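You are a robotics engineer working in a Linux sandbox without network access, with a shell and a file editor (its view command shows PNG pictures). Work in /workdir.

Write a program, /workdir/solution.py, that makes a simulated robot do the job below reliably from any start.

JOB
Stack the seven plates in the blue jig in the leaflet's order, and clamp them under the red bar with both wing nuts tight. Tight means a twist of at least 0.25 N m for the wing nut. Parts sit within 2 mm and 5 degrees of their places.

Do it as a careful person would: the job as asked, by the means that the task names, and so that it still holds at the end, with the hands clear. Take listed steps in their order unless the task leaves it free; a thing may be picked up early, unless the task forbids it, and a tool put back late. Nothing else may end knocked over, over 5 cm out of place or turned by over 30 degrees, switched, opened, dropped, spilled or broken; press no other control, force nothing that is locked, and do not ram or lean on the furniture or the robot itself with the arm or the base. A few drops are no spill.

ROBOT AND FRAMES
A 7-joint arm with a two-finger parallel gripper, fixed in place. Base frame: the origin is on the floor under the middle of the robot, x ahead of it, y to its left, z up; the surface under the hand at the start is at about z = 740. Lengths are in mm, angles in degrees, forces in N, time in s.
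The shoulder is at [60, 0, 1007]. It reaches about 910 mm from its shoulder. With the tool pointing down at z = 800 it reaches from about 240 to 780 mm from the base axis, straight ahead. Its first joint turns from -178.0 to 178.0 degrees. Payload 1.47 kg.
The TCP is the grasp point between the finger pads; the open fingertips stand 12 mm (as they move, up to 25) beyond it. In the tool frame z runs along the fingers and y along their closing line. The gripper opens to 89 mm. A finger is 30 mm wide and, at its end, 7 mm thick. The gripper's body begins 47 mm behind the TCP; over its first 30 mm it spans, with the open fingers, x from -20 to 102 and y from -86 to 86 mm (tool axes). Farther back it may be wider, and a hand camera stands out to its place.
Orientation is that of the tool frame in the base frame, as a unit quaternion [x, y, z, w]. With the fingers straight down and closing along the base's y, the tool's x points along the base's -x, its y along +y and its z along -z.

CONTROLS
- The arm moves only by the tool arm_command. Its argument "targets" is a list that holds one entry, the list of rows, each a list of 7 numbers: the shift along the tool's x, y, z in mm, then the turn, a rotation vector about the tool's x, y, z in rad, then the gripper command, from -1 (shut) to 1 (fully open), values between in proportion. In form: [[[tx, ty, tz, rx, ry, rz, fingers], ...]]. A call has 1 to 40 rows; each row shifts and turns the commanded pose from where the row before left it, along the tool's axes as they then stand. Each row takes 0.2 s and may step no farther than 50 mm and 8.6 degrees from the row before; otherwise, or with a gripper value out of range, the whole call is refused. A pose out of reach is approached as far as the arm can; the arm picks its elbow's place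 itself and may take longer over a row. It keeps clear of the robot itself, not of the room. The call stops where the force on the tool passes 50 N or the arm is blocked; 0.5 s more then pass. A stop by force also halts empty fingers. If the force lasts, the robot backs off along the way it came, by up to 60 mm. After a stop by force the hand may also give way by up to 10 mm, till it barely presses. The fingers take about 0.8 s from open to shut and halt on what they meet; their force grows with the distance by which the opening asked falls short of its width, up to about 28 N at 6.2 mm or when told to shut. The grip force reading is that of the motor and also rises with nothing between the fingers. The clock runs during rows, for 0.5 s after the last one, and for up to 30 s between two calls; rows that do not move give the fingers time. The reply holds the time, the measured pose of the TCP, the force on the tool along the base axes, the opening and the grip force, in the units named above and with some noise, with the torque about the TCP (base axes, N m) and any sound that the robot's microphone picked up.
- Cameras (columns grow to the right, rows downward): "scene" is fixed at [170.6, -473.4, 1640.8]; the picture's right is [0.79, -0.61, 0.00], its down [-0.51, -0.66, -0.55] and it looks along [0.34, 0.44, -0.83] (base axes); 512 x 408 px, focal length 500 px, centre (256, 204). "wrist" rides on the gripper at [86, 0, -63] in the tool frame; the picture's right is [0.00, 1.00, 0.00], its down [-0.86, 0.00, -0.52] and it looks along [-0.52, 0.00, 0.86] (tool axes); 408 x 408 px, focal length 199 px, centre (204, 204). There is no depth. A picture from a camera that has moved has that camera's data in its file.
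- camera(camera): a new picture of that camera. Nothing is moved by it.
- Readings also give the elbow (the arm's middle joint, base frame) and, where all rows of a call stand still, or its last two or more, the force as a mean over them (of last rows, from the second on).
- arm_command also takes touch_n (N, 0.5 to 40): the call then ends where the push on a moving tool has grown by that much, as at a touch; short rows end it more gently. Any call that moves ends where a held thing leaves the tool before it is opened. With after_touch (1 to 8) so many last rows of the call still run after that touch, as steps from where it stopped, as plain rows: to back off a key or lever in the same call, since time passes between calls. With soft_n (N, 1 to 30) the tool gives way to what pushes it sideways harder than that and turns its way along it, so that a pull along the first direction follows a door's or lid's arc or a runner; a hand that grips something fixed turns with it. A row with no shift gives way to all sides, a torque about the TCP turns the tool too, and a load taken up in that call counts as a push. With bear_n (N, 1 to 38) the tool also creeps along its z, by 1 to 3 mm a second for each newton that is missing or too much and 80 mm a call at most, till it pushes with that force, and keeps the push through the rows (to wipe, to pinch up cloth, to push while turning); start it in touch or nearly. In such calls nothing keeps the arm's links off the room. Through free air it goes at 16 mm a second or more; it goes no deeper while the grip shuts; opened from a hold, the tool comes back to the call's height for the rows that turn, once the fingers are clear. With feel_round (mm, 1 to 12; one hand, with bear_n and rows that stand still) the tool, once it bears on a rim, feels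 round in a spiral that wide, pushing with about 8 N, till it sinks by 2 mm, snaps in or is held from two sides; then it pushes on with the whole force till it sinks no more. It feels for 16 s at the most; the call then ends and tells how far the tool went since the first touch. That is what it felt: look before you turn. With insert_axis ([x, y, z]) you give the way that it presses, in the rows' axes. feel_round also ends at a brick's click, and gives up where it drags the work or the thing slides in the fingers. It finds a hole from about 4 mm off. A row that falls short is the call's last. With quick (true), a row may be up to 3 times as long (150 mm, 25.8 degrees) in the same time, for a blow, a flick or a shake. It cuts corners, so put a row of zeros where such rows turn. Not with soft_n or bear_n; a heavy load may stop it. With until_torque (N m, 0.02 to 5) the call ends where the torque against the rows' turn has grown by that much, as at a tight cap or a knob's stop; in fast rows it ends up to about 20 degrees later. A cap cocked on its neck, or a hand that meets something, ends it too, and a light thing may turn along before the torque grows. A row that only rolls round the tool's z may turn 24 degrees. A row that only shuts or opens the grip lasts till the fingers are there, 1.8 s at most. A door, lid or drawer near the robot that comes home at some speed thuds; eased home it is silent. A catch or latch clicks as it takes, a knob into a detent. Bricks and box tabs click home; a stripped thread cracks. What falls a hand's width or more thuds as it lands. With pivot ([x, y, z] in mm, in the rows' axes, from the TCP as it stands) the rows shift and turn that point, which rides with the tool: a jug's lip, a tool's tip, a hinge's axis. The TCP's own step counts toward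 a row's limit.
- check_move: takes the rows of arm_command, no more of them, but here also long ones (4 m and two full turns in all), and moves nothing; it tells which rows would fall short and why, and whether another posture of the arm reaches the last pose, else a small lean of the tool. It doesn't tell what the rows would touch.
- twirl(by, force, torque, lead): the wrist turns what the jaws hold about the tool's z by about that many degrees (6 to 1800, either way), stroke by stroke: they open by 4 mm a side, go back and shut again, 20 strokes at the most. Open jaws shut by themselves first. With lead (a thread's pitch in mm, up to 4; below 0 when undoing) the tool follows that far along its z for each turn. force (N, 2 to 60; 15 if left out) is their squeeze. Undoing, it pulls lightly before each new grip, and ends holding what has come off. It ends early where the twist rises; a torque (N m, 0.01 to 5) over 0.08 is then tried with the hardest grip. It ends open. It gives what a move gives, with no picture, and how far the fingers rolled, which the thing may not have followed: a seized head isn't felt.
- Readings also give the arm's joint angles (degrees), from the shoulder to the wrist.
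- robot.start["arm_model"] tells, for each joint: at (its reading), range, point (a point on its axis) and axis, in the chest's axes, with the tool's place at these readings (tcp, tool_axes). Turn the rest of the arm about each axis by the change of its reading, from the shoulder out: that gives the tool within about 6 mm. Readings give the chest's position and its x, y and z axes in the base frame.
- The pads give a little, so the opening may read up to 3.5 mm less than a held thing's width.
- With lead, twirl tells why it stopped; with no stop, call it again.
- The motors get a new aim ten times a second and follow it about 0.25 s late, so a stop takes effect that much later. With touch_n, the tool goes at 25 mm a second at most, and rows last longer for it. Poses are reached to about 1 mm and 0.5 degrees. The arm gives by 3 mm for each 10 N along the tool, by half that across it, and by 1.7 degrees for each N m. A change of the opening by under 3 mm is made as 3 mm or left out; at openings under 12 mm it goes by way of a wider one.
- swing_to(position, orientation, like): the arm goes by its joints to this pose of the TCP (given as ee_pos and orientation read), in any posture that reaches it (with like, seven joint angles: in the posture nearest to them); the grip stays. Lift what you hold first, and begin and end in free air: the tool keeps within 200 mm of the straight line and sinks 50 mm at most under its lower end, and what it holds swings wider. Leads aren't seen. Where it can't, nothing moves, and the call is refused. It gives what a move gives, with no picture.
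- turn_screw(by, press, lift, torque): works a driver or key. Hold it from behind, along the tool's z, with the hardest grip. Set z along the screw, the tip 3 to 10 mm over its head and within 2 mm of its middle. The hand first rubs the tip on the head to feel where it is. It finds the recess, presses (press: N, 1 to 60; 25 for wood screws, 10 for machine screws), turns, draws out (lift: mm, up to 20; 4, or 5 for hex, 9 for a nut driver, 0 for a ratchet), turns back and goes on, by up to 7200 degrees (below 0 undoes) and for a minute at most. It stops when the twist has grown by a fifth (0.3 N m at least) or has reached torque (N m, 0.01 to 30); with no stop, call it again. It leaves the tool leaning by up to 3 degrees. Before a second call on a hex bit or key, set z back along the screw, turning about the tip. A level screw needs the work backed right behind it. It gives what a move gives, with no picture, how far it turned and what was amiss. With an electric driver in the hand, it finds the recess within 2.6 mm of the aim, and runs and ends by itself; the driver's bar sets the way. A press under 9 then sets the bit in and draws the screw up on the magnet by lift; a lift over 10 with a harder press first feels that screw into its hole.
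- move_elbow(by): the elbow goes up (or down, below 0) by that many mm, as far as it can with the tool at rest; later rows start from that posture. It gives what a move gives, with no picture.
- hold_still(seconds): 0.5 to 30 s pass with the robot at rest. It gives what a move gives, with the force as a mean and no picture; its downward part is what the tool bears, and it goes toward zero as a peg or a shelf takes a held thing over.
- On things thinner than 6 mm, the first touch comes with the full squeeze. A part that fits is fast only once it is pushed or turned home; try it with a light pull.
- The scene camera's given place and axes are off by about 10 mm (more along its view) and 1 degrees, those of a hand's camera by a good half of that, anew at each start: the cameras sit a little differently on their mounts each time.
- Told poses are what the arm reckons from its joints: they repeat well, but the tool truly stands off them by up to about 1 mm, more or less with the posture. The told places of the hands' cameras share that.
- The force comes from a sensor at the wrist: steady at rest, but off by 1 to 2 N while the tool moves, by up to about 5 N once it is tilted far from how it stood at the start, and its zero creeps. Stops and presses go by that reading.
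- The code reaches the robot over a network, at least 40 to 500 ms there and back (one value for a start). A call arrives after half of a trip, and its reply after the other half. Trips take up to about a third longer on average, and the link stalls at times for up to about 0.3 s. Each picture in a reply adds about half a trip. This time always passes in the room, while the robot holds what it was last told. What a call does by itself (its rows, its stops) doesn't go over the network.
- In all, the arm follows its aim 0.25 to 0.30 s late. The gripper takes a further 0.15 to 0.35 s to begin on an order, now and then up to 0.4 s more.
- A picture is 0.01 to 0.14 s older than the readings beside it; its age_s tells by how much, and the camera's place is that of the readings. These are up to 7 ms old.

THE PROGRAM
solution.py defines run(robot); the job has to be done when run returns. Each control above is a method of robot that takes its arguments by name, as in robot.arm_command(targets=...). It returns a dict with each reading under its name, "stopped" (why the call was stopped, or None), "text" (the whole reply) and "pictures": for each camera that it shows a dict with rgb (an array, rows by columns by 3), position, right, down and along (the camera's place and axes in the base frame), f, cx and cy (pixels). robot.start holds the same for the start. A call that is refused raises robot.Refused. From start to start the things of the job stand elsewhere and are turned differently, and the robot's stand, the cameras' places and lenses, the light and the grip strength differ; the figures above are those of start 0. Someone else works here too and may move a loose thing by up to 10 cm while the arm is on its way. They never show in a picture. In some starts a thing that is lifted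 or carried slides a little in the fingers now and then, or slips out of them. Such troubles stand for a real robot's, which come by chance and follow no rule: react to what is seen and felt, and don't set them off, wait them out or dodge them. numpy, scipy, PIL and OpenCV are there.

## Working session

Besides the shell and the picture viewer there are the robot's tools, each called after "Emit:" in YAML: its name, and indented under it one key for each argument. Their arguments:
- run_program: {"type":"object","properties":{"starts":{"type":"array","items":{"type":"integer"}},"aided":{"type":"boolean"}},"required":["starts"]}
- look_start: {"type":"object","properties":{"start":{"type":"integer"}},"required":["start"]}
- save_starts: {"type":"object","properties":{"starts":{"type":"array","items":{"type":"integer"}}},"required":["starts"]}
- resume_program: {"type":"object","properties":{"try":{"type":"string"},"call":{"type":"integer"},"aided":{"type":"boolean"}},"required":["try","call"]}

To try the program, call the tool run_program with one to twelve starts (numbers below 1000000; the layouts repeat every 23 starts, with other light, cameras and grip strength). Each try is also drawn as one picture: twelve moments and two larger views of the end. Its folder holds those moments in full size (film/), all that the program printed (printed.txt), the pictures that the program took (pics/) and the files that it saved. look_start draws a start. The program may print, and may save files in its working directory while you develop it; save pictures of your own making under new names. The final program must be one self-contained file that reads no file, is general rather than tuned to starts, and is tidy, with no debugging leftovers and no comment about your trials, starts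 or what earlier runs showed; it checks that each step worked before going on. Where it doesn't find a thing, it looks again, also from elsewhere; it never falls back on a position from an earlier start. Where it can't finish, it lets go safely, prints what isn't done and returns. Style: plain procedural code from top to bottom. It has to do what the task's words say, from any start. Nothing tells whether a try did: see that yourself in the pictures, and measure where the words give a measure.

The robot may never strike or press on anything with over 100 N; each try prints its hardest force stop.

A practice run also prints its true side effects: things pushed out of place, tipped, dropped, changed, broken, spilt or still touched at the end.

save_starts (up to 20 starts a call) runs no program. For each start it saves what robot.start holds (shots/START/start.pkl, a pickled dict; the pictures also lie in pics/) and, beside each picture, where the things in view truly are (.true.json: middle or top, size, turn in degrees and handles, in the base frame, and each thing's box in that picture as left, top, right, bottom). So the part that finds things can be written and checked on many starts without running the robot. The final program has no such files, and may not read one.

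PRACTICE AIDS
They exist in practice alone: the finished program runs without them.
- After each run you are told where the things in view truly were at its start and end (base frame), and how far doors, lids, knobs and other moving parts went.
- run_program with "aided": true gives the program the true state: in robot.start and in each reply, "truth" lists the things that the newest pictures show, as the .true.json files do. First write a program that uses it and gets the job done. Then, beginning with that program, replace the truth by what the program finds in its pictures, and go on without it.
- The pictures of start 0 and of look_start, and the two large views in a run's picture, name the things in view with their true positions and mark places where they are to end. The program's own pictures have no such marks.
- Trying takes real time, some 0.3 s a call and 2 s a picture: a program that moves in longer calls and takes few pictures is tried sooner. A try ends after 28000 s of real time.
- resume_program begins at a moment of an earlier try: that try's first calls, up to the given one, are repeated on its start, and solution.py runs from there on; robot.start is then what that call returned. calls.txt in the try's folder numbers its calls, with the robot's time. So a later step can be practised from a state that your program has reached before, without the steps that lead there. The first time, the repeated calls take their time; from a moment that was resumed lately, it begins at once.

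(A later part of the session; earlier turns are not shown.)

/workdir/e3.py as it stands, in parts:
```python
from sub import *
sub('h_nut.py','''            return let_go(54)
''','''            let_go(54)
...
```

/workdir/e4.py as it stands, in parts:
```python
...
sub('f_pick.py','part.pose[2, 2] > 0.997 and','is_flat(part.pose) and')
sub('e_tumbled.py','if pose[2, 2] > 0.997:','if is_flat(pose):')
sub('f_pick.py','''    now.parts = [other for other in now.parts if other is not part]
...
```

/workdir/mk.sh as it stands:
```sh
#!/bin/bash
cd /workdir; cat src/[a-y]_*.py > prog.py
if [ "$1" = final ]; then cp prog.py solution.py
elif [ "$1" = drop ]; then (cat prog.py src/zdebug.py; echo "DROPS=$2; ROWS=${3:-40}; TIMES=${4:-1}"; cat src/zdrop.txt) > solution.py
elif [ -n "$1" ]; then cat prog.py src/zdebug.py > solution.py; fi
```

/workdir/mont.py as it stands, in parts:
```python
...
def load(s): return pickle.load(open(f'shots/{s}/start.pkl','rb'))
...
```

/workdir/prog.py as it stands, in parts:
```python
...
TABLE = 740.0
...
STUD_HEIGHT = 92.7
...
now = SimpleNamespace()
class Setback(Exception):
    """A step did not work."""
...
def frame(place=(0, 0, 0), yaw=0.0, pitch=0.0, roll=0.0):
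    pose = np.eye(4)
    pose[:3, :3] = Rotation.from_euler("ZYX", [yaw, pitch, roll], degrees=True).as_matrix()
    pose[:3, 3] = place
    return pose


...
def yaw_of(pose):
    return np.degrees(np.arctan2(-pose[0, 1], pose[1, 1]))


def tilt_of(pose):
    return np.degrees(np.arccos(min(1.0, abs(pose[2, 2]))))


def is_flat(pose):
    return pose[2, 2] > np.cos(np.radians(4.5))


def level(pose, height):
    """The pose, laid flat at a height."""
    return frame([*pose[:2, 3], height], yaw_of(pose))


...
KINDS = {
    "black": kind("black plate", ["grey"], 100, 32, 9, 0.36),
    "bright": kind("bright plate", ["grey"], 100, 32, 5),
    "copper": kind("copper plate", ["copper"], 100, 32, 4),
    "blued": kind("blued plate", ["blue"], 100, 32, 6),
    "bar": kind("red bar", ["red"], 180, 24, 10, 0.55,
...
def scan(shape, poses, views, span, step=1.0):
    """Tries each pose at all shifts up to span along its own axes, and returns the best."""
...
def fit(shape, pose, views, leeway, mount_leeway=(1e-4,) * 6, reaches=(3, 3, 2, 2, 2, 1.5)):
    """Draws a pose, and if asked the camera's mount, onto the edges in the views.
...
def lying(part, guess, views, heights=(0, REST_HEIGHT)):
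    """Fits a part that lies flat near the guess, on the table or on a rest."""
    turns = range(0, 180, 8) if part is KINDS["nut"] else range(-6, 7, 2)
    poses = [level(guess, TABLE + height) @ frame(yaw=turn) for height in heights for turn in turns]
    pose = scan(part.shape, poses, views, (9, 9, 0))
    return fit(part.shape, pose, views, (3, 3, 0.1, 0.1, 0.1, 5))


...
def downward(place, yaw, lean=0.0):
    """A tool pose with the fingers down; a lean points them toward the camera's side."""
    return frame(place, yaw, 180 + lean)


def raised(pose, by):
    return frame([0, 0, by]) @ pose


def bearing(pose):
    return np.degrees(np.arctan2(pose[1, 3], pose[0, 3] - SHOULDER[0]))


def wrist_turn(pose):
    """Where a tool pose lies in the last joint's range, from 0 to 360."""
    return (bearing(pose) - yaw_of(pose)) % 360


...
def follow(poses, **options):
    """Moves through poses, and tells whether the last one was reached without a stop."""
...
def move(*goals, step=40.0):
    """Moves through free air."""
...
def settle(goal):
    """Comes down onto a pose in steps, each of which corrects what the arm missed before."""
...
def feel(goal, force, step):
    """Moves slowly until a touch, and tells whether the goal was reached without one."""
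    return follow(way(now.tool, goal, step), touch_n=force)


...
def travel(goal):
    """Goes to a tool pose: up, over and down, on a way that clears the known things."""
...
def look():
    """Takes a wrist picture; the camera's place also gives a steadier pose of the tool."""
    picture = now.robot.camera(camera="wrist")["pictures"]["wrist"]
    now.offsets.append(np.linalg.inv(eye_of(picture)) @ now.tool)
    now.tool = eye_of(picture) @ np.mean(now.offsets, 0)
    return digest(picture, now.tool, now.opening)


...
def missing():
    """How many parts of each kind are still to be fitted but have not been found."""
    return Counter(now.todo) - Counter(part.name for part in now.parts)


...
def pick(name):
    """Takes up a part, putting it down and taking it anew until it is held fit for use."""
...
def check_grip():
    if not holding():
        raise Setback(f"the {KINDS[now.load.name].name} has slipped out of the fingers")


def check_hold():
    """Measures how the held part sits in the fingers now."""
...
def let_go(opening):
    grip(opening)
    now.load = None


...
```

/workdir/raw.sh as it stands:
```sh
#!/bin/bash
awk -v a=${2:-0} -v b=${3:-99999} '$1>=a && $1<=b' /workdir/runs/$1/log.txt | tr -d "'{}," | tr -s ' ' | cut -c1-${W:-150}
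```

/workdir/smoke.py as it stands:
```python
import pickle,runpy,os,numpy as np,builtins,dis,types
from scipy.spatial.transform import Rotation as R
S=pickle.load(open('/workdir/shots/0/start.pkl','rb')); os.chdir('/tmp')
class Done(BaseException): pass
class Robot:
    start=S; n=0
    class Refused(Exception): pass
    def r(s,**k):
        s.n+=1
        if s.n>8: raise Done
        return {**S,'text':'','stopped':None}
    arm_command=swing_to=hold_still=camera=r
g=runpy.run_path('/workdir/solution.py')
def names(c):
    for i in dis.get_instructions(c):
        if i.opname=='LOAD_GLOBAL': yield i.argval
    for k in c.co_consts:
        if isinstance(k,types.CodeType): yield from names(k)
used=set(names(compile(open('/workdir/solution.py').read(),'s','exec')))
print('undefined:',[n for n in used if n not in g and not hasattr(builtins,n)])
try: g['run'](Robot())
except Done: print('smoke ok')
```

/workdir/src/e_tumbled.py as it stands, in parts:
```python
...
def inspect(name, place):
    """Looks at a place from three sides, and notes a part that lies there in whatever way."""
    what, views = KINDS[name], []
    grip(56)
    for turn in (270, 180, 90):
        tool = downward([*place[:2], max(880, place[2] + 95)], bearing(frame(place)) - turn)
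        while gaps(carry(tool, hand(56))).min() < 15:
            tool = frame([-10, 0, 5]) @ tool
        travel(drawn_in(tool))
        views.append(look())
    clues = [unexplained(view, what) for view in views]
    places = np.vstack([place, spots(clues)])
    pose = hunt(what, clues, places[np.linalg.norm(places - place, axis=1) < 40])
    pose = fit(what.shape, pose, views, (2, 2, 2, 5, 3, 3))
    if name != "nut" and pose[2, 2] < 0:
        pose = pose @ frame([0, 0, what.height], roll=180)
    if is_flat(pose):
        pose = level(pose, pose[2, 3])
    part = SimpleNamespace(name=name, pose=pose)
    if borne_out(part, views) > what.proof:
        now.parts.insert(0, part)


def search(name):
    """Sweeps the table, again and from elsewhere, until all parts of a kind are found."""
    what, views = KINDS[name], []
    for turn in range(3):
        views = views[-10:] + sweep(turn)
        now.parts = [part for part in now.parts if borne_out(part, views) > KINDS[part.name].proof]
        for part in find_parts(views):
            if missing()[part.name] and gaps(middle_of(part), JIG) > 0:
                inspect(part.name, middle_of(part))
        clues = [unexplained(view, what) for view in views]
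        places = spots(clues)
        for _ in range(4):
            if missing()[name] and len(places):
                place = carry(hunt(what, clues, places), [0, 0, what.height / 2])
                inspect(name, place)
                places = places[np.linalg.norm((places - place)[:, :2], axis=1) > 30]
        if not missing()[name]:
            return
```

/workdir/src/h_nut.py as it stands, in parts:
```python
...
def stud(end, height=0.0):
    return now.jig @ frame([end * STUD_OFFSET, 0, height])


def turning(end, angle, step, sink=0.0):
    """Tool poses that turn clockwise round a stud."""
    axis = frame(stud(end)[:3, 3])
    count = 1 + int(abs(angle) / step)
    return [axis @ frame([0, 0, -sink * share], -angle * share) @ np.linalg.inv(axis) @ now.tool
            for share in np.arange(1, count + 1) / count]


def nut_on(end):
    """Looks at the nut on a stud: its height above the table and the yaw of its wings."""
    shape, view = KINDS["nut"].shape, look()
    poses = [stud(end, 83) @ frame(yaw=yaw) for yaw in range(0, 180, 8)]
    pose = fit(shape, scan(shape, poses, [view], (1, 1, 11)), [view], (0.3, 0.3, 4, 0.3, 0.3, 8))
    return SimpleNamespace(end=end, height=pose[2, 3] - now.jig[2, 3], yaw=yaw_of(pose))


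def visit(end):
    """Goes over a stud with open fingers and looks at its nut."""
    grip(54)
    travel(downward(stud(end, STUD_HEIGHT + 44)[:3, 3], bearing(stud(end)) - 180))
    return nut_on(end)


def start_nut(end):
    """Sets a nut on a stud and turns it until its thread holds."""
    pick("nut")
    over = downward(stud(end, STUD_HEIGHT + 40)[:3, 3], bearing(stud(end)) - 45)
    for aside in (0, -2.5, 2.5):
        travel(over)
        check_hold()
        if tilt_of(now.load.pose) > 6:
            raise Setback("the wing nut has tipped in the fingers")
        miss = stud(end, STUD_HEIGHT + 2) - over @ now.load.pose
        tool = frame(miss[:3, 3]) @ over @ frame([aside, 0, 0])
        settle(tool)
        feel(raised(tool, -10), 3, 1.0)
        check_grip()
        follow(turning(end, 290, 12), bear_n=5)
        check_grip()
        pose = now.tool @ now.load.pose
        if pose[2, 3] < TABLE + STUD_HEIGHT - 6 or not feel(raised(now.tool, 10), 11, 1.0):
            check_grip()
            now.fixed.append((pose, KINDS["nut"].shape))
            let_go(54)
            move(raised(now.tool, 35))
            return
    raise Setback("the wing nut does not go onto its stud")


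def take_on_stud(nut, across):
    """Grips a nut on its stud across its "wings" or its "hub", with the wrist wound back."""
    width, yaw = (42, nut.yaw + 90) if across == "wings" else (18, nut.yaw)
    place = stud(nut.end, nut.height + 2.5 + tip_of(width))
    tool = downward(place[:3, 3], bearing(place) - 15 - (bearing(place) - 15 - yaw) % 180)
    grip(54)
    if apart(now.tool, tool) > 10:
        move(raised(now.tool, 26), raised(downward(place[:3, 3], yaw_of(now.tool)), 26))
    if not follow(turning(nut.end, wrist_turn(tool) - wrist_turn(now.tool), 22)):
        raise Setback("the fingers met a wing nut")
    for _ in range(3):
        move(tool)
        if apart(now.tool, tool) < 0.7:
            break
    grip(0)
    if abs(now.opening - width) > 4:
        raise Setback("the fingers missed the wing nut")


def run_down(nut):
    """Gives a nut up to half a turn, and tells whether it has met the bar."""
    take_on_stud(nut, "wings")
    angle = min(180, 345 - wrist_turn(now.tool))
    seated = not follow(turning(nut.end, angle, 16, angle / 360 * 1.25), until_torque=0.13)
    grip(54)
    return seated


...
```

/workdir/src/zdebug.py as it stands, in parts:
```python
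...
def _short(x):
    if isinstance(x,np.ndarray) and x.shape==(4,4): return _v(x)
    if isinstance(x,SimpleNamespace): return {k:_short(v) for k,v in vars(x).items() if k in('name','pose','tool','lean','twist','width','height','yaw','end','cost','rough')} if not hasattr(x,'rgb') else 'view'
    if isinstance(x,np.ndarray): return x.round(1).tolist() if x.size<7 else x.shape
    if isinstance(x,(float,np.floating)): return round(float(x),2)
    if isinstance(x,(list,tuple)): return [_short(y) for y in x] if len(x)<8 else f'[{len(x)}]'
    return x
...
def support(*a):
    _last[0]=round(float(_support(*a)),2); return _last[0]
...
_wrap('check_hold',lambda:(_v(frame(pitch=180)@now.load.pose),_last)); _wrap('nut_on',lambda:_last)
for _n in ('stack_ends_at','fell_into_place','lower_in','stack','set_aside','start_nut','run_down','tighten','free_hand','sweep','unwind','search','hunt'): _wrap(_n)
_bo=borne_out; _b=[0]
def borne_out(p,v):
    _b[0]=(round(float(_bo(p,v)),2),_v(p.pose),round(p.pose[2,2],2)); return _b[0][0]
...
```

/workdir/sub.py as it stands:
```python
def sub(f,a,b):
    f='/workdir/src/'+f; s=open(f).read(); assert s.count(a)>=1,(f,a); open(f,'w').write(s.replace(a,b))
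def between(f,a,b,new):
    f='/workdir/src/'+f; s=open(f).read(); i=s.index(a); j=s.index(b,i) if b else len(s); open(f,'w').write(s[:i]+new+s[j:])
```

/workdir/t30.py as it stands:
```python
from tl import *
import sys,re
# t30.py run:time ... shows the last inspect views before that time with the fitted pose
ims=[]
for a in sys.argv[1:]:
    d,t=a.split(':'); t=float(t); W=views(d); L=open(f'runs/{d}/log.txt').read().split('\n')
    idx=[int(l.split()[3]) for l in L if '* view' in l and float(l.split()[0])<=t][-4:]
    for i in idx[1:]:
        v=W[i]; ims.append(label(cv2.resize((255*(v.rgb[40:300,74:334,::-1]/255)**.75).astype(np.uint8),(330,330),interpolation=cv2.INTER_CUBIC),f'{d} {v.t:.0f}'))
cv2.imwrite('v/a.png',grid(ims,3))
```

```bash
cd /workdir && W=200 ./raw.sh 023_start12 140 250 | grep -v "view\|hunt" | sed 's/stops so far.*//; s/mean force.*//; s/T \[[^]]*\]//' | awk '$1<173 || $1>228' | cut -c1-150; echo; W=200 ./raw.sh 023_start16 150 293 | grep -v "view\|hunt" | sed 's/stops so far.*//; s/mean force.*//; s/T \[[^]]*\]//' | awk '$1<204 || $1>268' | cut -c1-150
```

```text
 148.2 . 61 [495.4 -15.2 879.7 -92.3 0.1] F [-0.1 0.2 0.0]  o 59.5 j3 7 j7 -90 
 156.0 . 62 [474.1 -48.5 819.1 58.3 23.7] F [-0.1 0.1 0.0]  o 59.5 j3 -3 j7 71 
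 156.0 > check_place name: nut pose: [494.6 -18.3 751.0 179.8 75.3]
 156.0 < check_place True [0.57]
 156.0 > best_grasp name: nut pose: [494.6 -18.3 751.0 179.8 75.3]
 156.0 < best_grasp cost: 100.93 width: 41.27 twist: 0 rough: True tool: [486.8 -29.5 768.5 58.2 24.0] 
 157.9 . 64 [482.3 -37.1 795.5 58.3 24.4] F [0.1 0.7 0.1]  o 59.5 j3 -1 j7 67 
 159.3 . 65 [482.1 -37.0 790.5 58.3 23.7] F [0.3 0.0 0.5]  o 59.5 j3 -1 j7 67 
 162.2 . 66 [486.9 -30.0 768.6 58.1 24.0] F [0.3 0.3 0.1]  o 59.5 j3 1 j7 63 
 164.5 . 67 [486.6 -30.3 768.7 58.1 24.0] F [0.1 0.2 0.3]  o 42.1 j3 1 j7 63 
 166.5 . 68 [486.5 -30.5 793.4 58.1 24.0] F [0.0 0.1 -0.3]  o 42.1 j3 0 j7 68 
 166.5 < take None name: nut pose: [-6.0 -0.4 22.0 136.7 80.8]
 166.5 > set_aside
 171.5 . 69 [487.2 -30.2 880.3 157.5 19.3] F [0.0 0.2 -0.1]  o 22.4 j3 1 j7 33 stopped in row 20: the held thing left the tool; the commanded pose is 
 171.5 ! set_aside a move was cut short
 171.5 > free_hand
 228.8 . 94 [551.2 -86.7 880.3 -100.0 0.2] F [-0.1 0.4 0.2]  o 55.9 j3 -31 j7 -96 
 228.8 < inspect None (0.57 [552.4 -86.7 739.5 -87.6 0.0] np.float64(1.0))
 228.8 < search None 
 228.8 > take nut
 228.8 > best_grasp name: nut pose: [552.4 -86.7 739.5 -87.6 0.0]
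 228.8 < best_grasp cost: 0 width: 42 twist: 0 rough: True tool: [560.7 -86.4 771.2 -177.6 20.0] 
 241.8 . 96 [579.4 -86.6 822.7 -177.7 20.0] F [0.2 -1.2 0.4]  o 55.6 j3 -39 j7 -24 
 241.8 > check_place name: nut pose: [552.4 -86.7 739.5 -87.6 0.0]
 241.8 < check_place True [0.66]
 241.8 > best_grasp name: nut pose: [551.4 -86.8 739.5 -87.5 0.0]
 241.8 < best_grasp cost: 0 width: 42 twist: 0 rough: True tool: [559.6 -86.4 771.2 -177.5 20.0] 
 243.8 . 98 [567.7 -86.7 799.4 -177.8 19.9] F [-0.2 -2.9 1.3]  o 55.1 j3 -38 j7 -25 
 245.1 . 99 [566.5 -86.7 794.6 -177.5 20.2] F [0.2 -4.2 2.3]  o 55.1 j3 -38 j7 -25 
 246.4 . 100 [567.3 -86.5 792.0 -177.8 19.9] F [-0.6 -4.0 1.8]  o 55.1 j3 -38 j7 -25 
 248.1 . 101 [567.2 -86.8 791.6 -177.6 19.7] F [-1.6 -3.0 1.9]  o 55.6 j3 -38 j7 -25 stopped in row 4: the force on the tool changed by as much as was
 248.1 ! take the fingers met something over the wing nut
 248.1 > free_hand
 249.2 . 102 [567.1 -86.5 791.7 -177.7 19.7] F [1.0 -4.3 0.6]  o 55.1 j3 -38 j7 -25 

 151.6 . 67 [424.7 -320.9 793.1 -161.3 53.7] F [0.1 -0.2 -0.1]  o 41.6 j3 -34 j7 -147 
 155.5 . 68 [424.8 -321.4 766.5 -161.3 54.1] F [0.2 0.0 0.2]  o 41.6 j3 -32 j7 -150 stopped in row 16: the force on the tool changed by as much as was
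 156.6 . 69 [425.6 -320.5 769.2 -161.3 54.1] F [0.5 0.2 -0.4]  o 41.6 j3 -32 j7 -150 
 157.9 . 70 [425.7 -320.6 769.2 -161.3 54.1] F [0.3 0.2 0.3]  o 55.6 j3 -32 j7 -150 
 159.9 . 71 [394.2 -331.6 792.5 -161.3 54.0] F [0.5 0.5 0.0]  o 55.6 j3 -35 j7 -149 
 159.9 > inspect nut [443.2 -315.1 757.9]
 160.8 . 72 [394.5 -331.4 792.5 -161.3 54.1] F [0.5 0.4 0.0]  o 55.6 j3 -35 j7 -149 
 167.8 . 73 [443.1 -315.0 880.6 50.7 0.3] F [-0.1 0.4 -0.2]  o 55.6 j3 0 j7 90 
 171.9 . 75 [443.2 -314.9 880.4 140.6 0.2] F [-0.2 0.2 0.0]  o 55.6 j3 6 j7 1 
 175.9 . 77 [443.4 -314.8 879.8 -129.4 0.3] F [-0.2 0.1 0.1]  o 55.6 j3 13 j7 -88 
 175.9 < inspect None (0.52 [434.3 -320.3 741.1 102.7 18.5] np.float64(0.95))
 175.9 < set_aside None 
 175.9 > take nut
 175.9 > best_grasp name: nut pose: [434.3 -320.3 741.1 102.7 18.5]
 175.9 < best_grasp cost: 92.0 width: 41.55 twist: 0 rough: True tool: [437.5 -315.7 772.1 -164.3 0.0] 
 184.0 . 79 [443.4 -314.9 879.9 -129.4 0.3] F [-0.4 0.1 0.0]  o 59.6 j3 13 j7 -88 
 186.6 . 80 [437.5 -315.6 827.3 -164.3 0.2] F [-0.1 -0.2 -0.7]  o 59.6 j3 12 j7 -52 
 186.6 > check_place name: nut pose: [434.3 -320.3 741.1 102.7 18.5]
 186.6 < check_place True [0.4]
 186.6 > best_grasp name: nut pose: [434.3 -320.3 741.1 102.7 18.5]
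 186.6 < best_grasp cost: 92.0 width: 41.55 twist: 0 rough: True tool: [437.5 -315.7 772.1 -164.3 0.0] 
 188.0 . 82 [438.3 -316.3 801.4 -164.1 0.4] F [-0.3 0.0 0.1]  o 59.6 j3 11 j7 -51 
 189.2 . 83 [436.6 -315.4 796.2 -164.4 0.3] F [-0.3 0.0 0.1]  o 59.6 j3 11 j7 -52 
 190.3 . 84 [437.7 -316.3 795.5 -164.3 0.2] F [-0.4 0.1 0.3]  o 59.6 j3 11 j7 -52 
 191.4 . 85 [438.3 -315.5 794.2 -164.3 0.2] F [-0.3 0.3 0.2]  o 59.6 j3 11 j7 -51 
 192.6 . 86 [436.8 -315.6 794.1 -164.1 0.4] F [-0.1 0.2 -0.1]  o 59.6 j3 11 j7 -51 
 193.7 . 87 [438.0 -316.2 794.3 -164.3 0.3] F [-0.2 0.1 -0.1]  o 59.6 j3 11 j7 -51 
 196.2 . 88 [437.5 -314.9 771.5 -164.3 0.4] F [-0.2 0.1 0.2]  o 59.6 j3 11 j7 -51 
 198.3 . 89 [437.6 -315.0 771.6 -164.3 0.4] F [-0.2 0.2 0.6]  o 42.0 j3 11 j7 -51 
 200.0 . 90 [438.0 -314.7 796.7 -164.3 0.4] F [-0.1 0.0 -0.5]  o 42.0 j3 11 j7 -52 
 200.0 < take None name: nut pose: [-4.6 2.2 30.5 93.1 18.7]
 200.0 > set_aside
 203.2 . 91 [444.6 -319.8 879.1 140.6 13.9] F [-0.4 0.4 0.2]  o 0.0 j3 7 j7 0 stopped in row 11: the held thing left the tool; the commanded pose is n
 203.2 ! set_aside a move was cut short
 203.2 > free_hand
 275.6 . 118 [432.9 -331.0 879.8 -131.3 0.1] F [-0.1 0.4 -0.3]  o 58.8 j3 -12 j7 -92 
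 280.6 . 119 [444.9 -354.6 819.2 117.9 24.0] F [0.1 -0.5 -0.4]  o 58.8 j3 -22 j7 6 
 280.6 > check_place name: nut pose: [428.4 -322.4 753.2 -148.5 61.3]
 280.6 < check_place True [0.58]
 280.6 > best_grasp name: nut pose: [428.4 -322.4 753.2 -148.5 61.3]
 280.6 < best_grasp cost: 107.83 width: 41.02 twist: 0 rough: True tool: [434.3 -334.0 768.5 118.1 24.0] 
 282.0 . 121 [438.8 -341.6 795.6 118.4 24.2] F [0.3 0.2 -0.5]  o 58.8 j3 -22 j7 5 
 283.1 . 122 [438.3 -341.7 790.4 117.9 23.7] F [0.1 0.7 0.0]  o 58.8 j3 -22 j7 5 
 285.9 . 123 [434.3 -333.7 768.0 118.4 24.0] F [0.2 -0.2 -0.2]  o 58.8 j3 -21 j7 4 
 288.0 . 124 [434.0 -333.5 768.3 118.4 24.2] F [0.5 0.2 -0.1]  o 41.6 j3 -21 j7 4 
 289.7 . 125 [434.0 -333.8 793.5 118.4 24.2] F [0.2 0.2 -0.9]  o 41.6 j3 -22 j7 5 
 289.7 < take None name: nut pose: [-5.1 -0.2 18.8 -109.5 85.6]
 289.7 > set_aside
 292.0 . 126 [431.5 -336.0 879.0 138.5 4.1] F [0.0 0.2 -0.3]  o 26.4 j3 -23 j7 -6 stopped in row 8: the held thing left the tool; the commanded pose i
 292.0 ! set_aside a move was cut short
 292.0 > free_hand
```

```bash
cd /workdir && export OMP_NUM_THREADS=1 OPENBLAS_NUM_THREADS=1 && python3 t30.py 023_start13:178 023_start16:176 023_start12:236 && echo ok
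```

```text
ok
```

View /workdir/v/a.png

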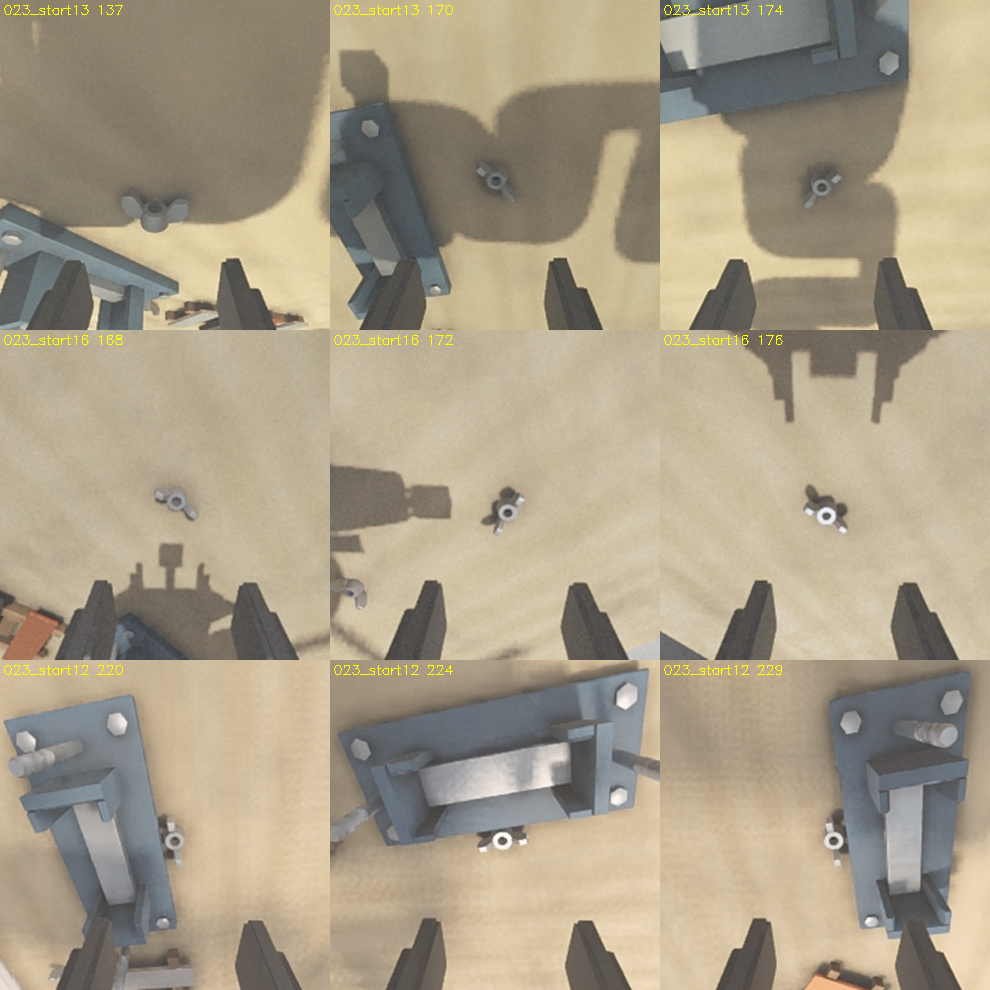

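```bash
cd /workdir && python3 - <<'EOF'
from sub import *
between('e_tumbled.py','''    if is_flat(pose):
        pose = level(pose, pose[2, 3])''','''

def search''','''    if is_flat(pose):
        pose = level(pose, pose[2, 3])
    parts = [SimpleNamespace(name=name, pose=pose) for pose in (lying(what, pose, views, [0]), pose)]
    part = max(parts, key=lambda part: borne_out(part, views))
    if borne_out(part, views) > what.proof:
        now.parts.insert(0, part)
''')
between('h_nut.py','def nut_on(end):','def visit','''def nut_on(end):
    """Looks at the nut on a stud: its pose, its height above the table, whether it is there."""
    shape, view = KINDS["nut"].shape, look()
    poses = [stud(end, 83) @ frame(yaw=yaw) for yaw in range(0, 180, 8)]
    pose = fit(shape, scan(shape, poses, [view], (1, 1, 11)), [view], (0.3, 0.3, 4, 0.3, 0.3, 8))
    return SimpleNamespace(end=end, pose=pose, height=pose[2, 3] - TABLE,
                           seen=support(shape, pose, view) > 0.4)


''')
s=open('src/h_nut.py').read()
i=s.index('def start_nut'); j=s.index('def take_on_stud'); k=s.index('def run_down')
take=s[j:k].replace('width, yaw = (42, nut.yaw + 90) if across == "wings" else (18, nut.yaw)','width, turn = (42, 90) if across == "wings" else (18, 0)').replace(
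 '''    tool = downward(place[:3, 3], bearing(place) - 15 - (bearing(place) - 15 - yaw) % 180)''',
 '''    wound = bearing(place) - 15
    tool = downward(place[:3, 3], wound - (wound - yaw_of(nut.pose) - turn) % 180)''')
new='''def fell_onto_stud(end):
    """Looks whether a lost nut sits on a stud, and if so turns it in with a light push."""
    nut = visit(end)
    if nut.seen:
        take_on_stud(nut, "wings")
        follow(turning(end, min(290, 340 - wrist_turn(now.tool)), 12), bear_n=5)
    return nut.seen


def screw_on(end):
    """Sets the held nut on a stud and turns it until its thread holds."""
    over = downward(stud(end, STUD_HEIGHT + 40)[:3, 3], bearing(stud(end)) - 45)
    for aside in (0, -2.5, 2.5):
        travel(over)
        check_hold()
        if tilt_of(now.load.pose) > 6:
            raise Setback("the wing nut has tipped in the fingers")
        miss = stud(end, STUD_HEIGHT + 2) - over @ now.load.pose
        tool = frame(miss[:3, 3]) @ over @ frame([aside, 0, 0])
        settle(tool)
        feel(raised(tool, -10), 3, 1.0)
        check_grip()
        follow(turning(end, 290, 12), bear_n=5)
        check_grip()
        sunk = (now.tool @ now.load.pose)[2, 3] < TABLE + STUD_HEIGHT - 6
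        if sunk or not feel(raised(now.tool, 10), 11, 1.0):
            check_grip()
            return
    raise Setback("the wing nut does not go onto its stud")


def start_nut(end):
    """Gets a nut onto the first turn of a stud's thread."""
    if not (missing()["nut"] and fell_onto_stud(end)):
        pick("nut")
        screw_on(end)
    let_go(54)
    pose = nut_on(end).pose
    move(raised(now.tool, 35))
    now.fixed.append((pose, KINDS["nut"].shape))


'''
open('src/h_nut.py','w').write(s[:i]+take+new+s[k:])
EOF
grep -n "\.yaw" src/*.py; sed -i "s/'set_aside','start_nut'/'set_aside','fell_onto_stud','start_nut'/" src/zdebug.py; ./mk.sh drop "(2,1)" 60 1 && python3 smoke.py
```

```text
undefined: []
smoke ok
```

```bash
cd /workdir && sed -i "s/'height','yaw','end'/'height','seen','end'/" src/zdebug.py && ./mk.sh drop "(2,1,0)" 55 1 && python3 smoke.py
```

```text
undefined: []
smoke ok
```

Emit:
run_program:
  starts: [31,32,33,34,35,36,37,38,39,40]

```text
start 31: the program ran to its end; ended at 847 s after 493 calls; force stops 0; side effects: none; picture: runs/024_start31/film.png
truly, at the start (base frame, mm): thick black plate middle [653.0, 181.0, 758.0], turned -26.0 degrees; copper plate middle [710.0, -288.0, 756.0], turned -4.0 degrees; bright plate middle [705.0, 289.0, 756.0], turned -26.0 degrees; blued plate middle [703.0, -408.0, 757.0], turned -4.0 degrees; bright plate middle [626.0, 127.0, 756.0], turned -26.0 degrees; copper plate middle [679.0, 235.0, 756.0], turned -26.0 degrees; thick black plate middle [707.0, -348.0, 758.0], turned -4.0 degrees; clamp bar middle [699.0, -468.0, 759.0], turned -4.0 degrees; wing nut middle [744.0, 0.0, 750.0], turned 70.0 degrees; wing nut middle [742.0, -162.0, 750.0], turned 40.0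 degrees; plate rest middle [666.0, 208.0, 747.0], turned -116.0 degrees
truly, at the end (base frame, mm): thick black plate middle [655.0, -90.0, 801.0], turned 90.0 degrees; bright plate middle [655.0, -90.0, 790.0], turned 90.0 degrees; blued plate middle [655.0, -89.0, 785.0], turned 90.0 degrees; bright plate middle [655.0, -90.0, 779.0], turned 90.0 degrees; copper plate middle [655.0, -90.0, 795.0], turned 90.0 degrees; thick black plate middle [655.0, -89.0, 768.0], turned 90.0 degrees; clamp bar middle [655.0, -90.0, 811.0], turned 90.0 degrees; wing nut middle [655.0, -166.0, 826.0], turned -22.0 degrees; wing nut middle [655.0, -14.0, 826.0], turned -10.0 degrees; leaflet middle [904.0, -82.0, 873.0], turned -95.0 degrees; plate rest middle [705.0, -378.0, 747.0], turned -94.0 degrees; plate rest middle [666.0, 208.0, 747.0], turned -116.0 degrees
443 DROP nut [141.1, 138.8, 51.3]
446 take a move was cut short
end 847 real 1007

start 32: the program ran to its end; ended at 1565 s after 939 calls; force stops 0; side effects: none; picture: runs/024_start32/film.png
truly, at the start (base frame, mm): thick black plate middle [717.0, 144.0, 758.0], turned 4.0 degrees; copper plate middle [650.0, -292.0, 756.0], turned 9.0 degrees; bright plate middle [709.0, 264.0, 756.0], turned 4.0 degrees; blued plate middle [668.0, -411.0, 757.0], turned 9.0 degrees; bright plate middle [721.0, 84.0, 756.0], turned 4.0 degrees; copper plate middle [713.0, 204.0, 756.0], turned 4.0 degrees; thick black plate middle [659.0, -352.0, 758.0], turned 9.0 degrees; clamp bar middle [677.0, -470.0, 759.0], turned 9.0 degrees; wing nut middle [605.0, 108.0, 750.0], turned 156.0 degrees; wing nut middle [604.0, -94.0, 750.0], turned -31.0 degrees
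truly, at the end (base frame, mm): thick black plate middle [705.0, -90.0, 768.0], turned 90.0 degrees; thick black plate middle [705.0, -90.0, 800.0], turned 90.0 degrees; clamp bar middle [704.0, -90.0, 810.0], turned 90.0 degrees; wing nut middle [705.0, -166.0, 825.0], turned 155.0 degrees; wing nut middle [705.0, -14.0, 825.0], turned -38.0 degrees; leaflet middle [930.0, -60.0, 873.0], turned -83.0 degrees; plate rest middle [664.0, -381.0, 747.0], turned -81.0 degrees; plate rest middle [715.0, 174.0, 747.0], turned -86.0 degrees
358 DROP nut [75.5, -0.5, 132.6]
360 start_nut a move was cut short
496 start_nut a move was cut short
573 take a move was cut short
746 DROP nut [-76.8, 1.0, 132.7]
748 start_nut a move was cut short
885 set_aside a move was cut short
end 1565 real 1775

start 33: the program ran to its end; ended at 756 s after 465 calls; force stops 0; side effects: none; picture: runs/024_start33/film.png
truly, at the start (base frame, mm): thick black plate middle [579.0, 209.0, 758.0], turned 2.0 degrees; copper plate middle [554.0, -184.0, 756.0], turned 19.0 degrees; bright plate middle [573.0, 329.0, 756.0], turned 2.0 degrees; blued plate middle [593.0, -297.0, 757.0], turned 19.0 degrees; bright plate middle [581.0, 149.0, 756.0], turned 2.0 degrees; copper plate middle [576.0, 269.0, 756.0], turned 2.0 degrees; thick black plate middle [574.0, -241.0, 758.0], turned 19.0 degrees; clamp bar middle [613.0, -354.0, 759.0], turned 19.0 degrees; wing nut middle [542.0, -41.0, 750.0], turned 72.0 degrees; wing nut middle [471.0, -429.0, 750.0], turned 105.0 degrees; plate rest middle [577.0, 239.0, 747.0], turned -88.0 degrees
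truly, at the end (base frame, mm): thick black plate middle [655.0, -39.0, 801.0], turned 90.0 degrees; copper plate middle [655.0, -40.0, 775.0], turned 90.0 degrees; bright plate middle [655.0, -40.0, 790.0], turned 90.0 degrees; blued plate middle [655.0, -40.0, 785.0], turned 90.0 degrees; bright plate middle [655.0, -40.0, 779.0], turned 90.0 degrees; copper plate middle [655.0, -40.0, 795.0], turned 90.0 degrees; thick black plate middle [655.0, -39.0, 768.0], turned 90.0 degrees; clamp bar middle [655.0, -40.0, 811.0], turned 90.0 degrees; wing nut middle [655.0, 36.0, 826.0], turned -3.0 degrees; wing nut middle [655.0, -116.0, 826.0], turned 2.0 degrees; leaflet middle [865.0, -111.0, 873.0], turned -86.0 degrees; plate rest middle [584.0, -269.0, 747.0], turned -71.0 degrees; plate rest middle [577.0, 239.0, 747.0], turned -88.0 degrees
435 DROP nut [-75.3, 0.4, 114.9]
438 start_nut the wing nut has slipped out of the fingers
end 756 real 857

start 34: the program ran to its end; ended at 1269 s after 644 calls; force stops 0; side effects: none; picture: runs/024_start34/film.png
truly, at the start (base frame, mm): thick black plate middle [718.0, 228.0, 758.0], turned 33.0 degrees; copper plate middle [714.0, -155.0, 756.0], turned 16.0 degrees; bright plate middle [653.0, 328.0, 756.0], turned 33.0 degrees; blued plate middle [747.0, -270.0, 757.0], turned 16.0 degrees; bright plate middle [751.0, 177.0, 756.0], turned 33.0 degrees; copper plate middle [686.0, 278.0, 756.0], turned 33.0 degrees; thick black plate middle [731.0, -212.0, 758.0], turned 16.0 degrees; clamp bar middle [764.0, -327.0, 759.0], turned 16.0 degrees; wing nut middle [376.0, 48.0, 750.0], turned -45.0 degrees; wing nut middle [492.0, 33.0, 750.0], turned 85.0 degrees; plate rest middle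 [702.0, 253.0, 747.0], turned -57.0 degrees
truly, at the end (base frame, mm): thick black plate middle [655.0, 11.0, 768.0], turned 90.0 degrees; blued plate middle [655.0, 10.0, 784.0], turned 90.0 degrees; thick black plate middle [655.0, 10.0, 800.0], turned 90.0 degrees; clamp bar middle [655.0, 10.0, 810.0], turned 90.0 degrees; wing nut middle [655.0, -66.0, 825.0], turned -76.0 degrees; wing nut middle [655.0, 86.0, 825.0], turned 139.0 degrees; plate rest middle [702.0, 253.0, 747.0], turned -57.0 degrees; leaflet middle [939.0, 52.0, 873.0], turned -84.0 degrees; plate rest middle [739.0, -241.0, 747.0], turned -74.0 degrees
412 DROP nut [64.9, 34.1, 140.2]
416 start_nut a move was cut short
767 DROP nut [-44.1, 77.0, 140.0]
770 start_nut a move was cut short
end 1269 real 1434

start 35: the program ran to its end; ended at 869 s after 505 calls; force stops 0; side effects: none; picture: runs/024_start35/film.png
truly, at the start (base frame, mm): thick black plate middle [608.0, 138.0, 758.0], turned -2.0 degrees; copper plate middle [537.0, -289.0, 756.0], turned -36.0 degrees; bright plate middle [612.0, 257.0, 756.0], turned -2.0 degrees; blued plate middle [466.0, -386.0, 757.0], turned -36.0 degrees; bright plate middle [605.0, 78.0, 756.0], turned -2.0 degrees; copper plate middle [610.0, 197.0, 756.0], turned -2.0 degrees; thick black plate middle [502.0, -337.0, 758.0], turned -36.0 degrees; clamp bar middle [431.0, -434.0, 759.0], turned -36.0 degrees; wing nut middle [517.0, -25.0, 750.0], turned 174.0 degrees; wing nut middle [702.0, 70.0, 750.0], turned -45.0 degrees; plate rest middle [484.0, -362.0, 747.0], turned -126.0 degrees
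truly, at the end (base frame, mm): thick black plate middle [605.0, -89.0, 768.0], turned 90.0 degrees; bright plate middle [605.0, -90.0, 790.0], turned 90.0 degrees; blued plate middle [605.0, -90.0, 784.0], turned 90.0 degrees; thick black plate middle [605.0, -90.0, 800.0], turned 90.0 degrees; clamp bar middle [605.0, -90.0, 810.0], turned 90.0 degrees; wing nut middle [605.0, -14.0, 825.0], turned 154.0 degrees; wing nut middle [605.0, -166.0, 825.0], turned -70.0 degrees; plate rest middle [609.0, 167.0, 747.0], turned -92.0 degrees; leaflet middle [870.0, -17.0, 873.0], turned -92.0 degrees; plate rest middle [484.0, -362.0, 747.0], turned -126.0 degrees
end 868 real 1031

start 36: the program ran to its end; ended at 1044 s after 555 calls; force stops 0; side effects: none; picture: runs/024_start36/film.png
truly, at the start (base frame, mm): thick black plate middle [591.0, 226.0, 758.0], turned 27.0 degrees; copper plate middle [575.0, -244.0, 756.0], turned -7.0 degrees; bright plate middle [537.0, 333.0, 756.0], turned 27.0 degrees; blued plate middle [560.0, -363.0, 757.0], turned -7.0 degrees; bright plate middle [618.0, 172.0, 756.0], turned 27.0 degrees; copper plate middle [564.0, 279.0, 756.0], turned 27.0 degrees; thick black plate middle [568.0, -304.0, 758.0], turned -7.0 degrees; clamp bar middle [553.0, -423.0, 759.0], turned -7.0 degrees; wing nut middle [645.0, 97.0, 750.0], turned -7.0 degrees; wing nut middle [508.0, -90.0, 750.0], turned 89.0 degrees
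truly, at the end (base frame, mm): thick black plate middle [605.0, -40.0, 768.0], turned 90.0 degrees; bright plate middle [537.0, 333.0, 756.0], turned 27.0 degrees; blued plate middle [560.0, -363.0, 757.0], turned -7.0 degrees; bright plate middle [605.0, -40.0, 779.0], turned 90.0 degrees; copper plate middle [564.0, 279.0, 756.0], turned 27.0 degrees; thick black plate middle [568.0, -304.0, 758.0], turned -7.0 degrees; clamp bar middle [553.0, -423.0, 759.0], turned -7.0 degrees; wing nut middle [645.0, 97.0, 750.0], turned -7.0 degrees; wing nut middle [508.0, -90.0, 750.0], turned 89.0 degrees; plate rest middle [577.0, 253.0, 747.0], turned -63.0 degrees; leaflet middle [877.0, -58.0, 873.0], turned -107.0 degrees
364 take no blued plate was found
500 take no blued plate was found
632 take no blued plate was found
763 take no blued plate was found
895 take no blued plate was found
1027 take no blued plate was found
Stopped, because no blued plate was found. Not done: fitting a blued p
end 1044 real 1226

start 37: the program ran to its end; ended at 882 s after 520 calls; force stops 0; side effects: none; picture: runs/024_start37/film.png
truly, at the start (base frame, mm): thick black plate middle [594.0, 206.0, 758.0], turned 6.0 degrees; copper plate middle [502.0, -241.0, 756.0], turned 24.0 degrees; bright plate middle [581.0, 325.0, 756.0], turned 6.0 degrees; blued plate middle [550.0, -351.0, 757.0], turned 24.0 degrees; bright plate middle [601.0, 146.0, 756.0], turned 6.0 degrees; copper plate middle [588.0, 266.0, 756.0], turned 6.0 degrees; thick black plate middle [526.0, -296.0, 758.0], turned 24.0 degrees; clamp bar middle [574.0, -406.0, 759.0], turned 24.0 degrees; wing nut middle [411.0, 30.0, 750.0], turned 91.0 degrees; wing nut middle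 [502.0, 9.0, 750.0], turned 64.0 degrees; plate rest middle [591.0, 236.0, 747.0], turned -84.0 degrees
truly, at the end (base frame, mm): thick black plate middle [605.0, -40.0, 768.0], turned 90.0 degrees; copper plate middle [605.0, -39.0, 774.0], turned 90.0 degrees; bright plate middle [605.0, -40.0, 789.0], turned 90.0 degrees; blued plate middle [605.0, -40.0, 784.0], turned 90.0 degrees; bright plate middle [605.0, -40.0, 779.0], turned 90.0 degrees; copper plate middle [605.0, -39.0, 794.0], turned 90.0 degrees; thick black plate middle [605.0, -40.0, 800.0], turned 90.0 degrees; clamp bar middle [606.0, -40.0, 810.0], turned 90.0 degrees; wing nut middle [605.0, -116.0, 825.0], turned 63.0 degrees; wing nut middle [605.0, 36.0, 825.0], turned 22.0 degrees; plate rest middle [591.0, 236.0, 747.0], turned -84.0 degrees; leaflet middle [895.0, 88.0, 873.0], turned -101.0 degrees; plate rest middle [538.0, -323.0, 747.0], turned -66.0 degrees
397 DROP nut [76.7, -0.5, 108.0]
420 DROP nut [69.9, 194.1, 51.1]
424 take a move was cut short
end 882 real 1084

start 38: the program ran to its end; ended at 936 s after 567 calls; force stops 0; side effects: none; picture: runs/024_start38/film.png
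truly, at the start (base frame, mm): thick black plate middle [667.0, 233.0, 758.0], turned -12.0 degrees; copper plate middle [613.0, -211.0, 756.0], turned 26.0 degrees; bright plate middle [692.0, 350.0, 756.0], turned -12.0 degrees; blued plate middle [666.0, -319.0, 757.0], turned 26.0 degrees; bright plate middle [655.0, 174.0, 756.0], turned -12.0 degrees; copper plate middle [680.0, 292.0, 756.0], turned -12.0 degrees; thick black plate middle [639.0, -265.0, 758.0], turned 26.0 degrees; clamp bar middle [692.0, -372.0, 759.0], turned 26.0 degrees; wing nut middle [488.0, 388.0, 750.0], turned -114.0 degrees; wing nut middle [541.0, 125.0, 750.0], turned -103.0 degrees
truly, at the end (base frame, mm): thick black plate middle [655.0, 11.0, 768.0], turned 90.0 degrees; bright plate middle [655.0, 10.0, 789.0], turned 90.0 degrees; blued plate middle [655.0, 10.0, 784.0], turned 90.0 degrees; bright plate middle [655.0, 10.0, 779.0], turned 90.0 degrees; copper plate middle [655.0, 10.0, 794.0], turned 90.0 degrees; thick black plate middle [655.0, 11.0, 800.0], turned 90.0 degrees; clamp bar middle [655.0, 11.0, 810.0], turned 90.0 degrees; wing nut middle [655.0, -66.0, 825.0], turned -3.0 degrees; wing nut middle [655.0, 86.0, 825.0], turned 134.0 degrees; leaflet middle [884.0, 13.0, 873.0], turned -98.0 degrees; plate rest middle [653.0, -292.0, 747.0], turned -64.0 degrees; plate rest middle [674.0, 262.0, 747.0], turned -102.0 degrees
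366 DROP nut [115.1, 113.8, 51.6]
368 take a move was cut short
486 DROP nut [105.5, 65.6, 139.3]
489 start_nut a move was cut short
end 936 real 1149

start 39: the program ran to its end; ended at 1547 s after 723 calls; force stops 0; side effects: none; picture: runs/024_start39/film.png
truly, at the start (base frame, mm): thick black plate middle [502.0, 79.0, 758.0], turned -28.0 degrees; copper plate middle [679.0, -285.0, 756.0], turned 16.0 degrees; bright plate middle [558.0, 185.0, 756.0], turned -28.0 degrees; blued plate middle [712.0, -401.0, 757.0], turned 16.0 degrees; bright plate middle [474.0, 26.0, 756.0], turned -28.0 degrees; copper plate middle [530.0, 132.0, 756.0], turned -28.0 degrees; thick black plate middle [696.0, -343.0, 758.0], turned 16.0 degrees; clamp bar middle [728.0, -459.0, 759.0], turned 16.0 degrees; wing nut middle [425.0, -322.0, 750.0], turned -160.0 degrees; wing nut middle [465.0, -134.0, 750.0], turned 180.0 degrees
truly, at the end (base frame, mm): thick black plate middle [605.0, -140.0, 801.0], turned 90.0 degrees; copper plate middle [605.0, -140.0, 775.0], turned 90.0 degrees; bright plate middle [605.0, -140.0, 790.0], turned 90.0 degrees; blued plate middle [605.0, -140.0, 785.0], turned 90.0 degrees; bright plate middle [605.0, -140.0, 779.0], turned 90.0 degrees; copper plate middle [605.0, -140.0, 795.0], turned 90.0 degrees; thick black plate middle [605.0, -140.0, 768.0], turned 90.0 degrees; clamp bar middle [606.0, -140.0, 811.0], turned 90.0 degrees; wing nut middle [605.0, -216.0, 826.0], turned -28.0 degrees; wing nut middle [605.0, -64.0, 826.0], turned 170.0 degrees; plate rest middle [516.0, 105.0, 747.0], turned -118.0 degrees; leaflet middle [893.0, -71.0, 873.0], turned -92.0 degrees; plate rest middle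 [704.0, -372.0, 747.0], turned -74.0 degrees
469 DROP nut [73.6, 4.9, 138.8]
472 start_nut a move was cut short
616 DROP nut [-76.1, 0.6, 133.7]
619 start_nut a move was cut short
782 start_nut a move was cut short
879 set_aside a move was cut short
1080 take the wing nut is not where it was
end 1547 real 1584

start 40: the program ran to its end; ended at 1403 s after 714 calls; force stops 0; side effects: none; picture: runs/024_start40/film.png
truly, at the start (base frame, mm): thick black plate middle [663.0, 183.0, 758.0], turned 34.0 degrees; copper plate middle [632.0, -290.0, 756.0], turned -10.0 degrees; bright plate middle [596.0, 282.0, 756.0], turned 34.0 degrees; blued plate middle [611.0, -408.0, 757.0], turned -10.0 degrees; bright plate middle [696.0, 133.0, 756.0], turned 34.0 degrees; copper plate middle [630.0, 232.0, 756.0], turned 34.0 degrees; thick black plate middle [622.0, -349.0, 758.0], turned -10.0 degrees; clamp bar middle [600.0, -467.0, 759.0], turned -10.0 degrees; wing nut middle [608.0, -30.0, 750.0], turned 28.0 degrees; wing nut middle [807.0, -75.0, 750.0], turned -143.0 degrees; plate rest middle [646.0, 208.0, 747.0], turned -56.0 degrees
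truly, at the end (base frame, mm): thick black plate middle [705.0, -89.0, 801.0], turned 90.0 degrees; copper plate middle [705.0, -90.0, 775.0], turned 90.0 degrees; bright plate middle [705.0, -90.0, 790.0], turned 90.0 degrees; blued plate middle [705.0, -89.0, 785.0], turned 90.0 degrees; bright plate middle [705.0, -89.0, 779.0], turned 90.0 degrees; copper plate middle [705.0, -89.0, 795.0], turned 90.0 degrees; thick black plate middle [705.0, -89.0, 768.0], turned 90.0 degrees; clamp bar middle [705.0, -89.0, 811.0], turned 90.0 degrees; wing nut middle [705.0, -166.0, 826.0], turned 155.0 degrees; wing nut middle [705.0, -14.0, 826.0], turned -4.0 degrees; leaflet middle [952.0, 24.0, 873.0], turned -87.0 degrees; plate rest middle [646.0, 208.0, 747.0], turned -56.0 degrees; plate rest middle [616.0, -379.0, 747.0], turned -100.0 degrees
306 take the black plate is not where it was
409 take the fingers missed the black plate
917 DROP nut [-15.9, 42.1, 139.7]
920 start_nut a move was cut short
end 1403 real 1569
```

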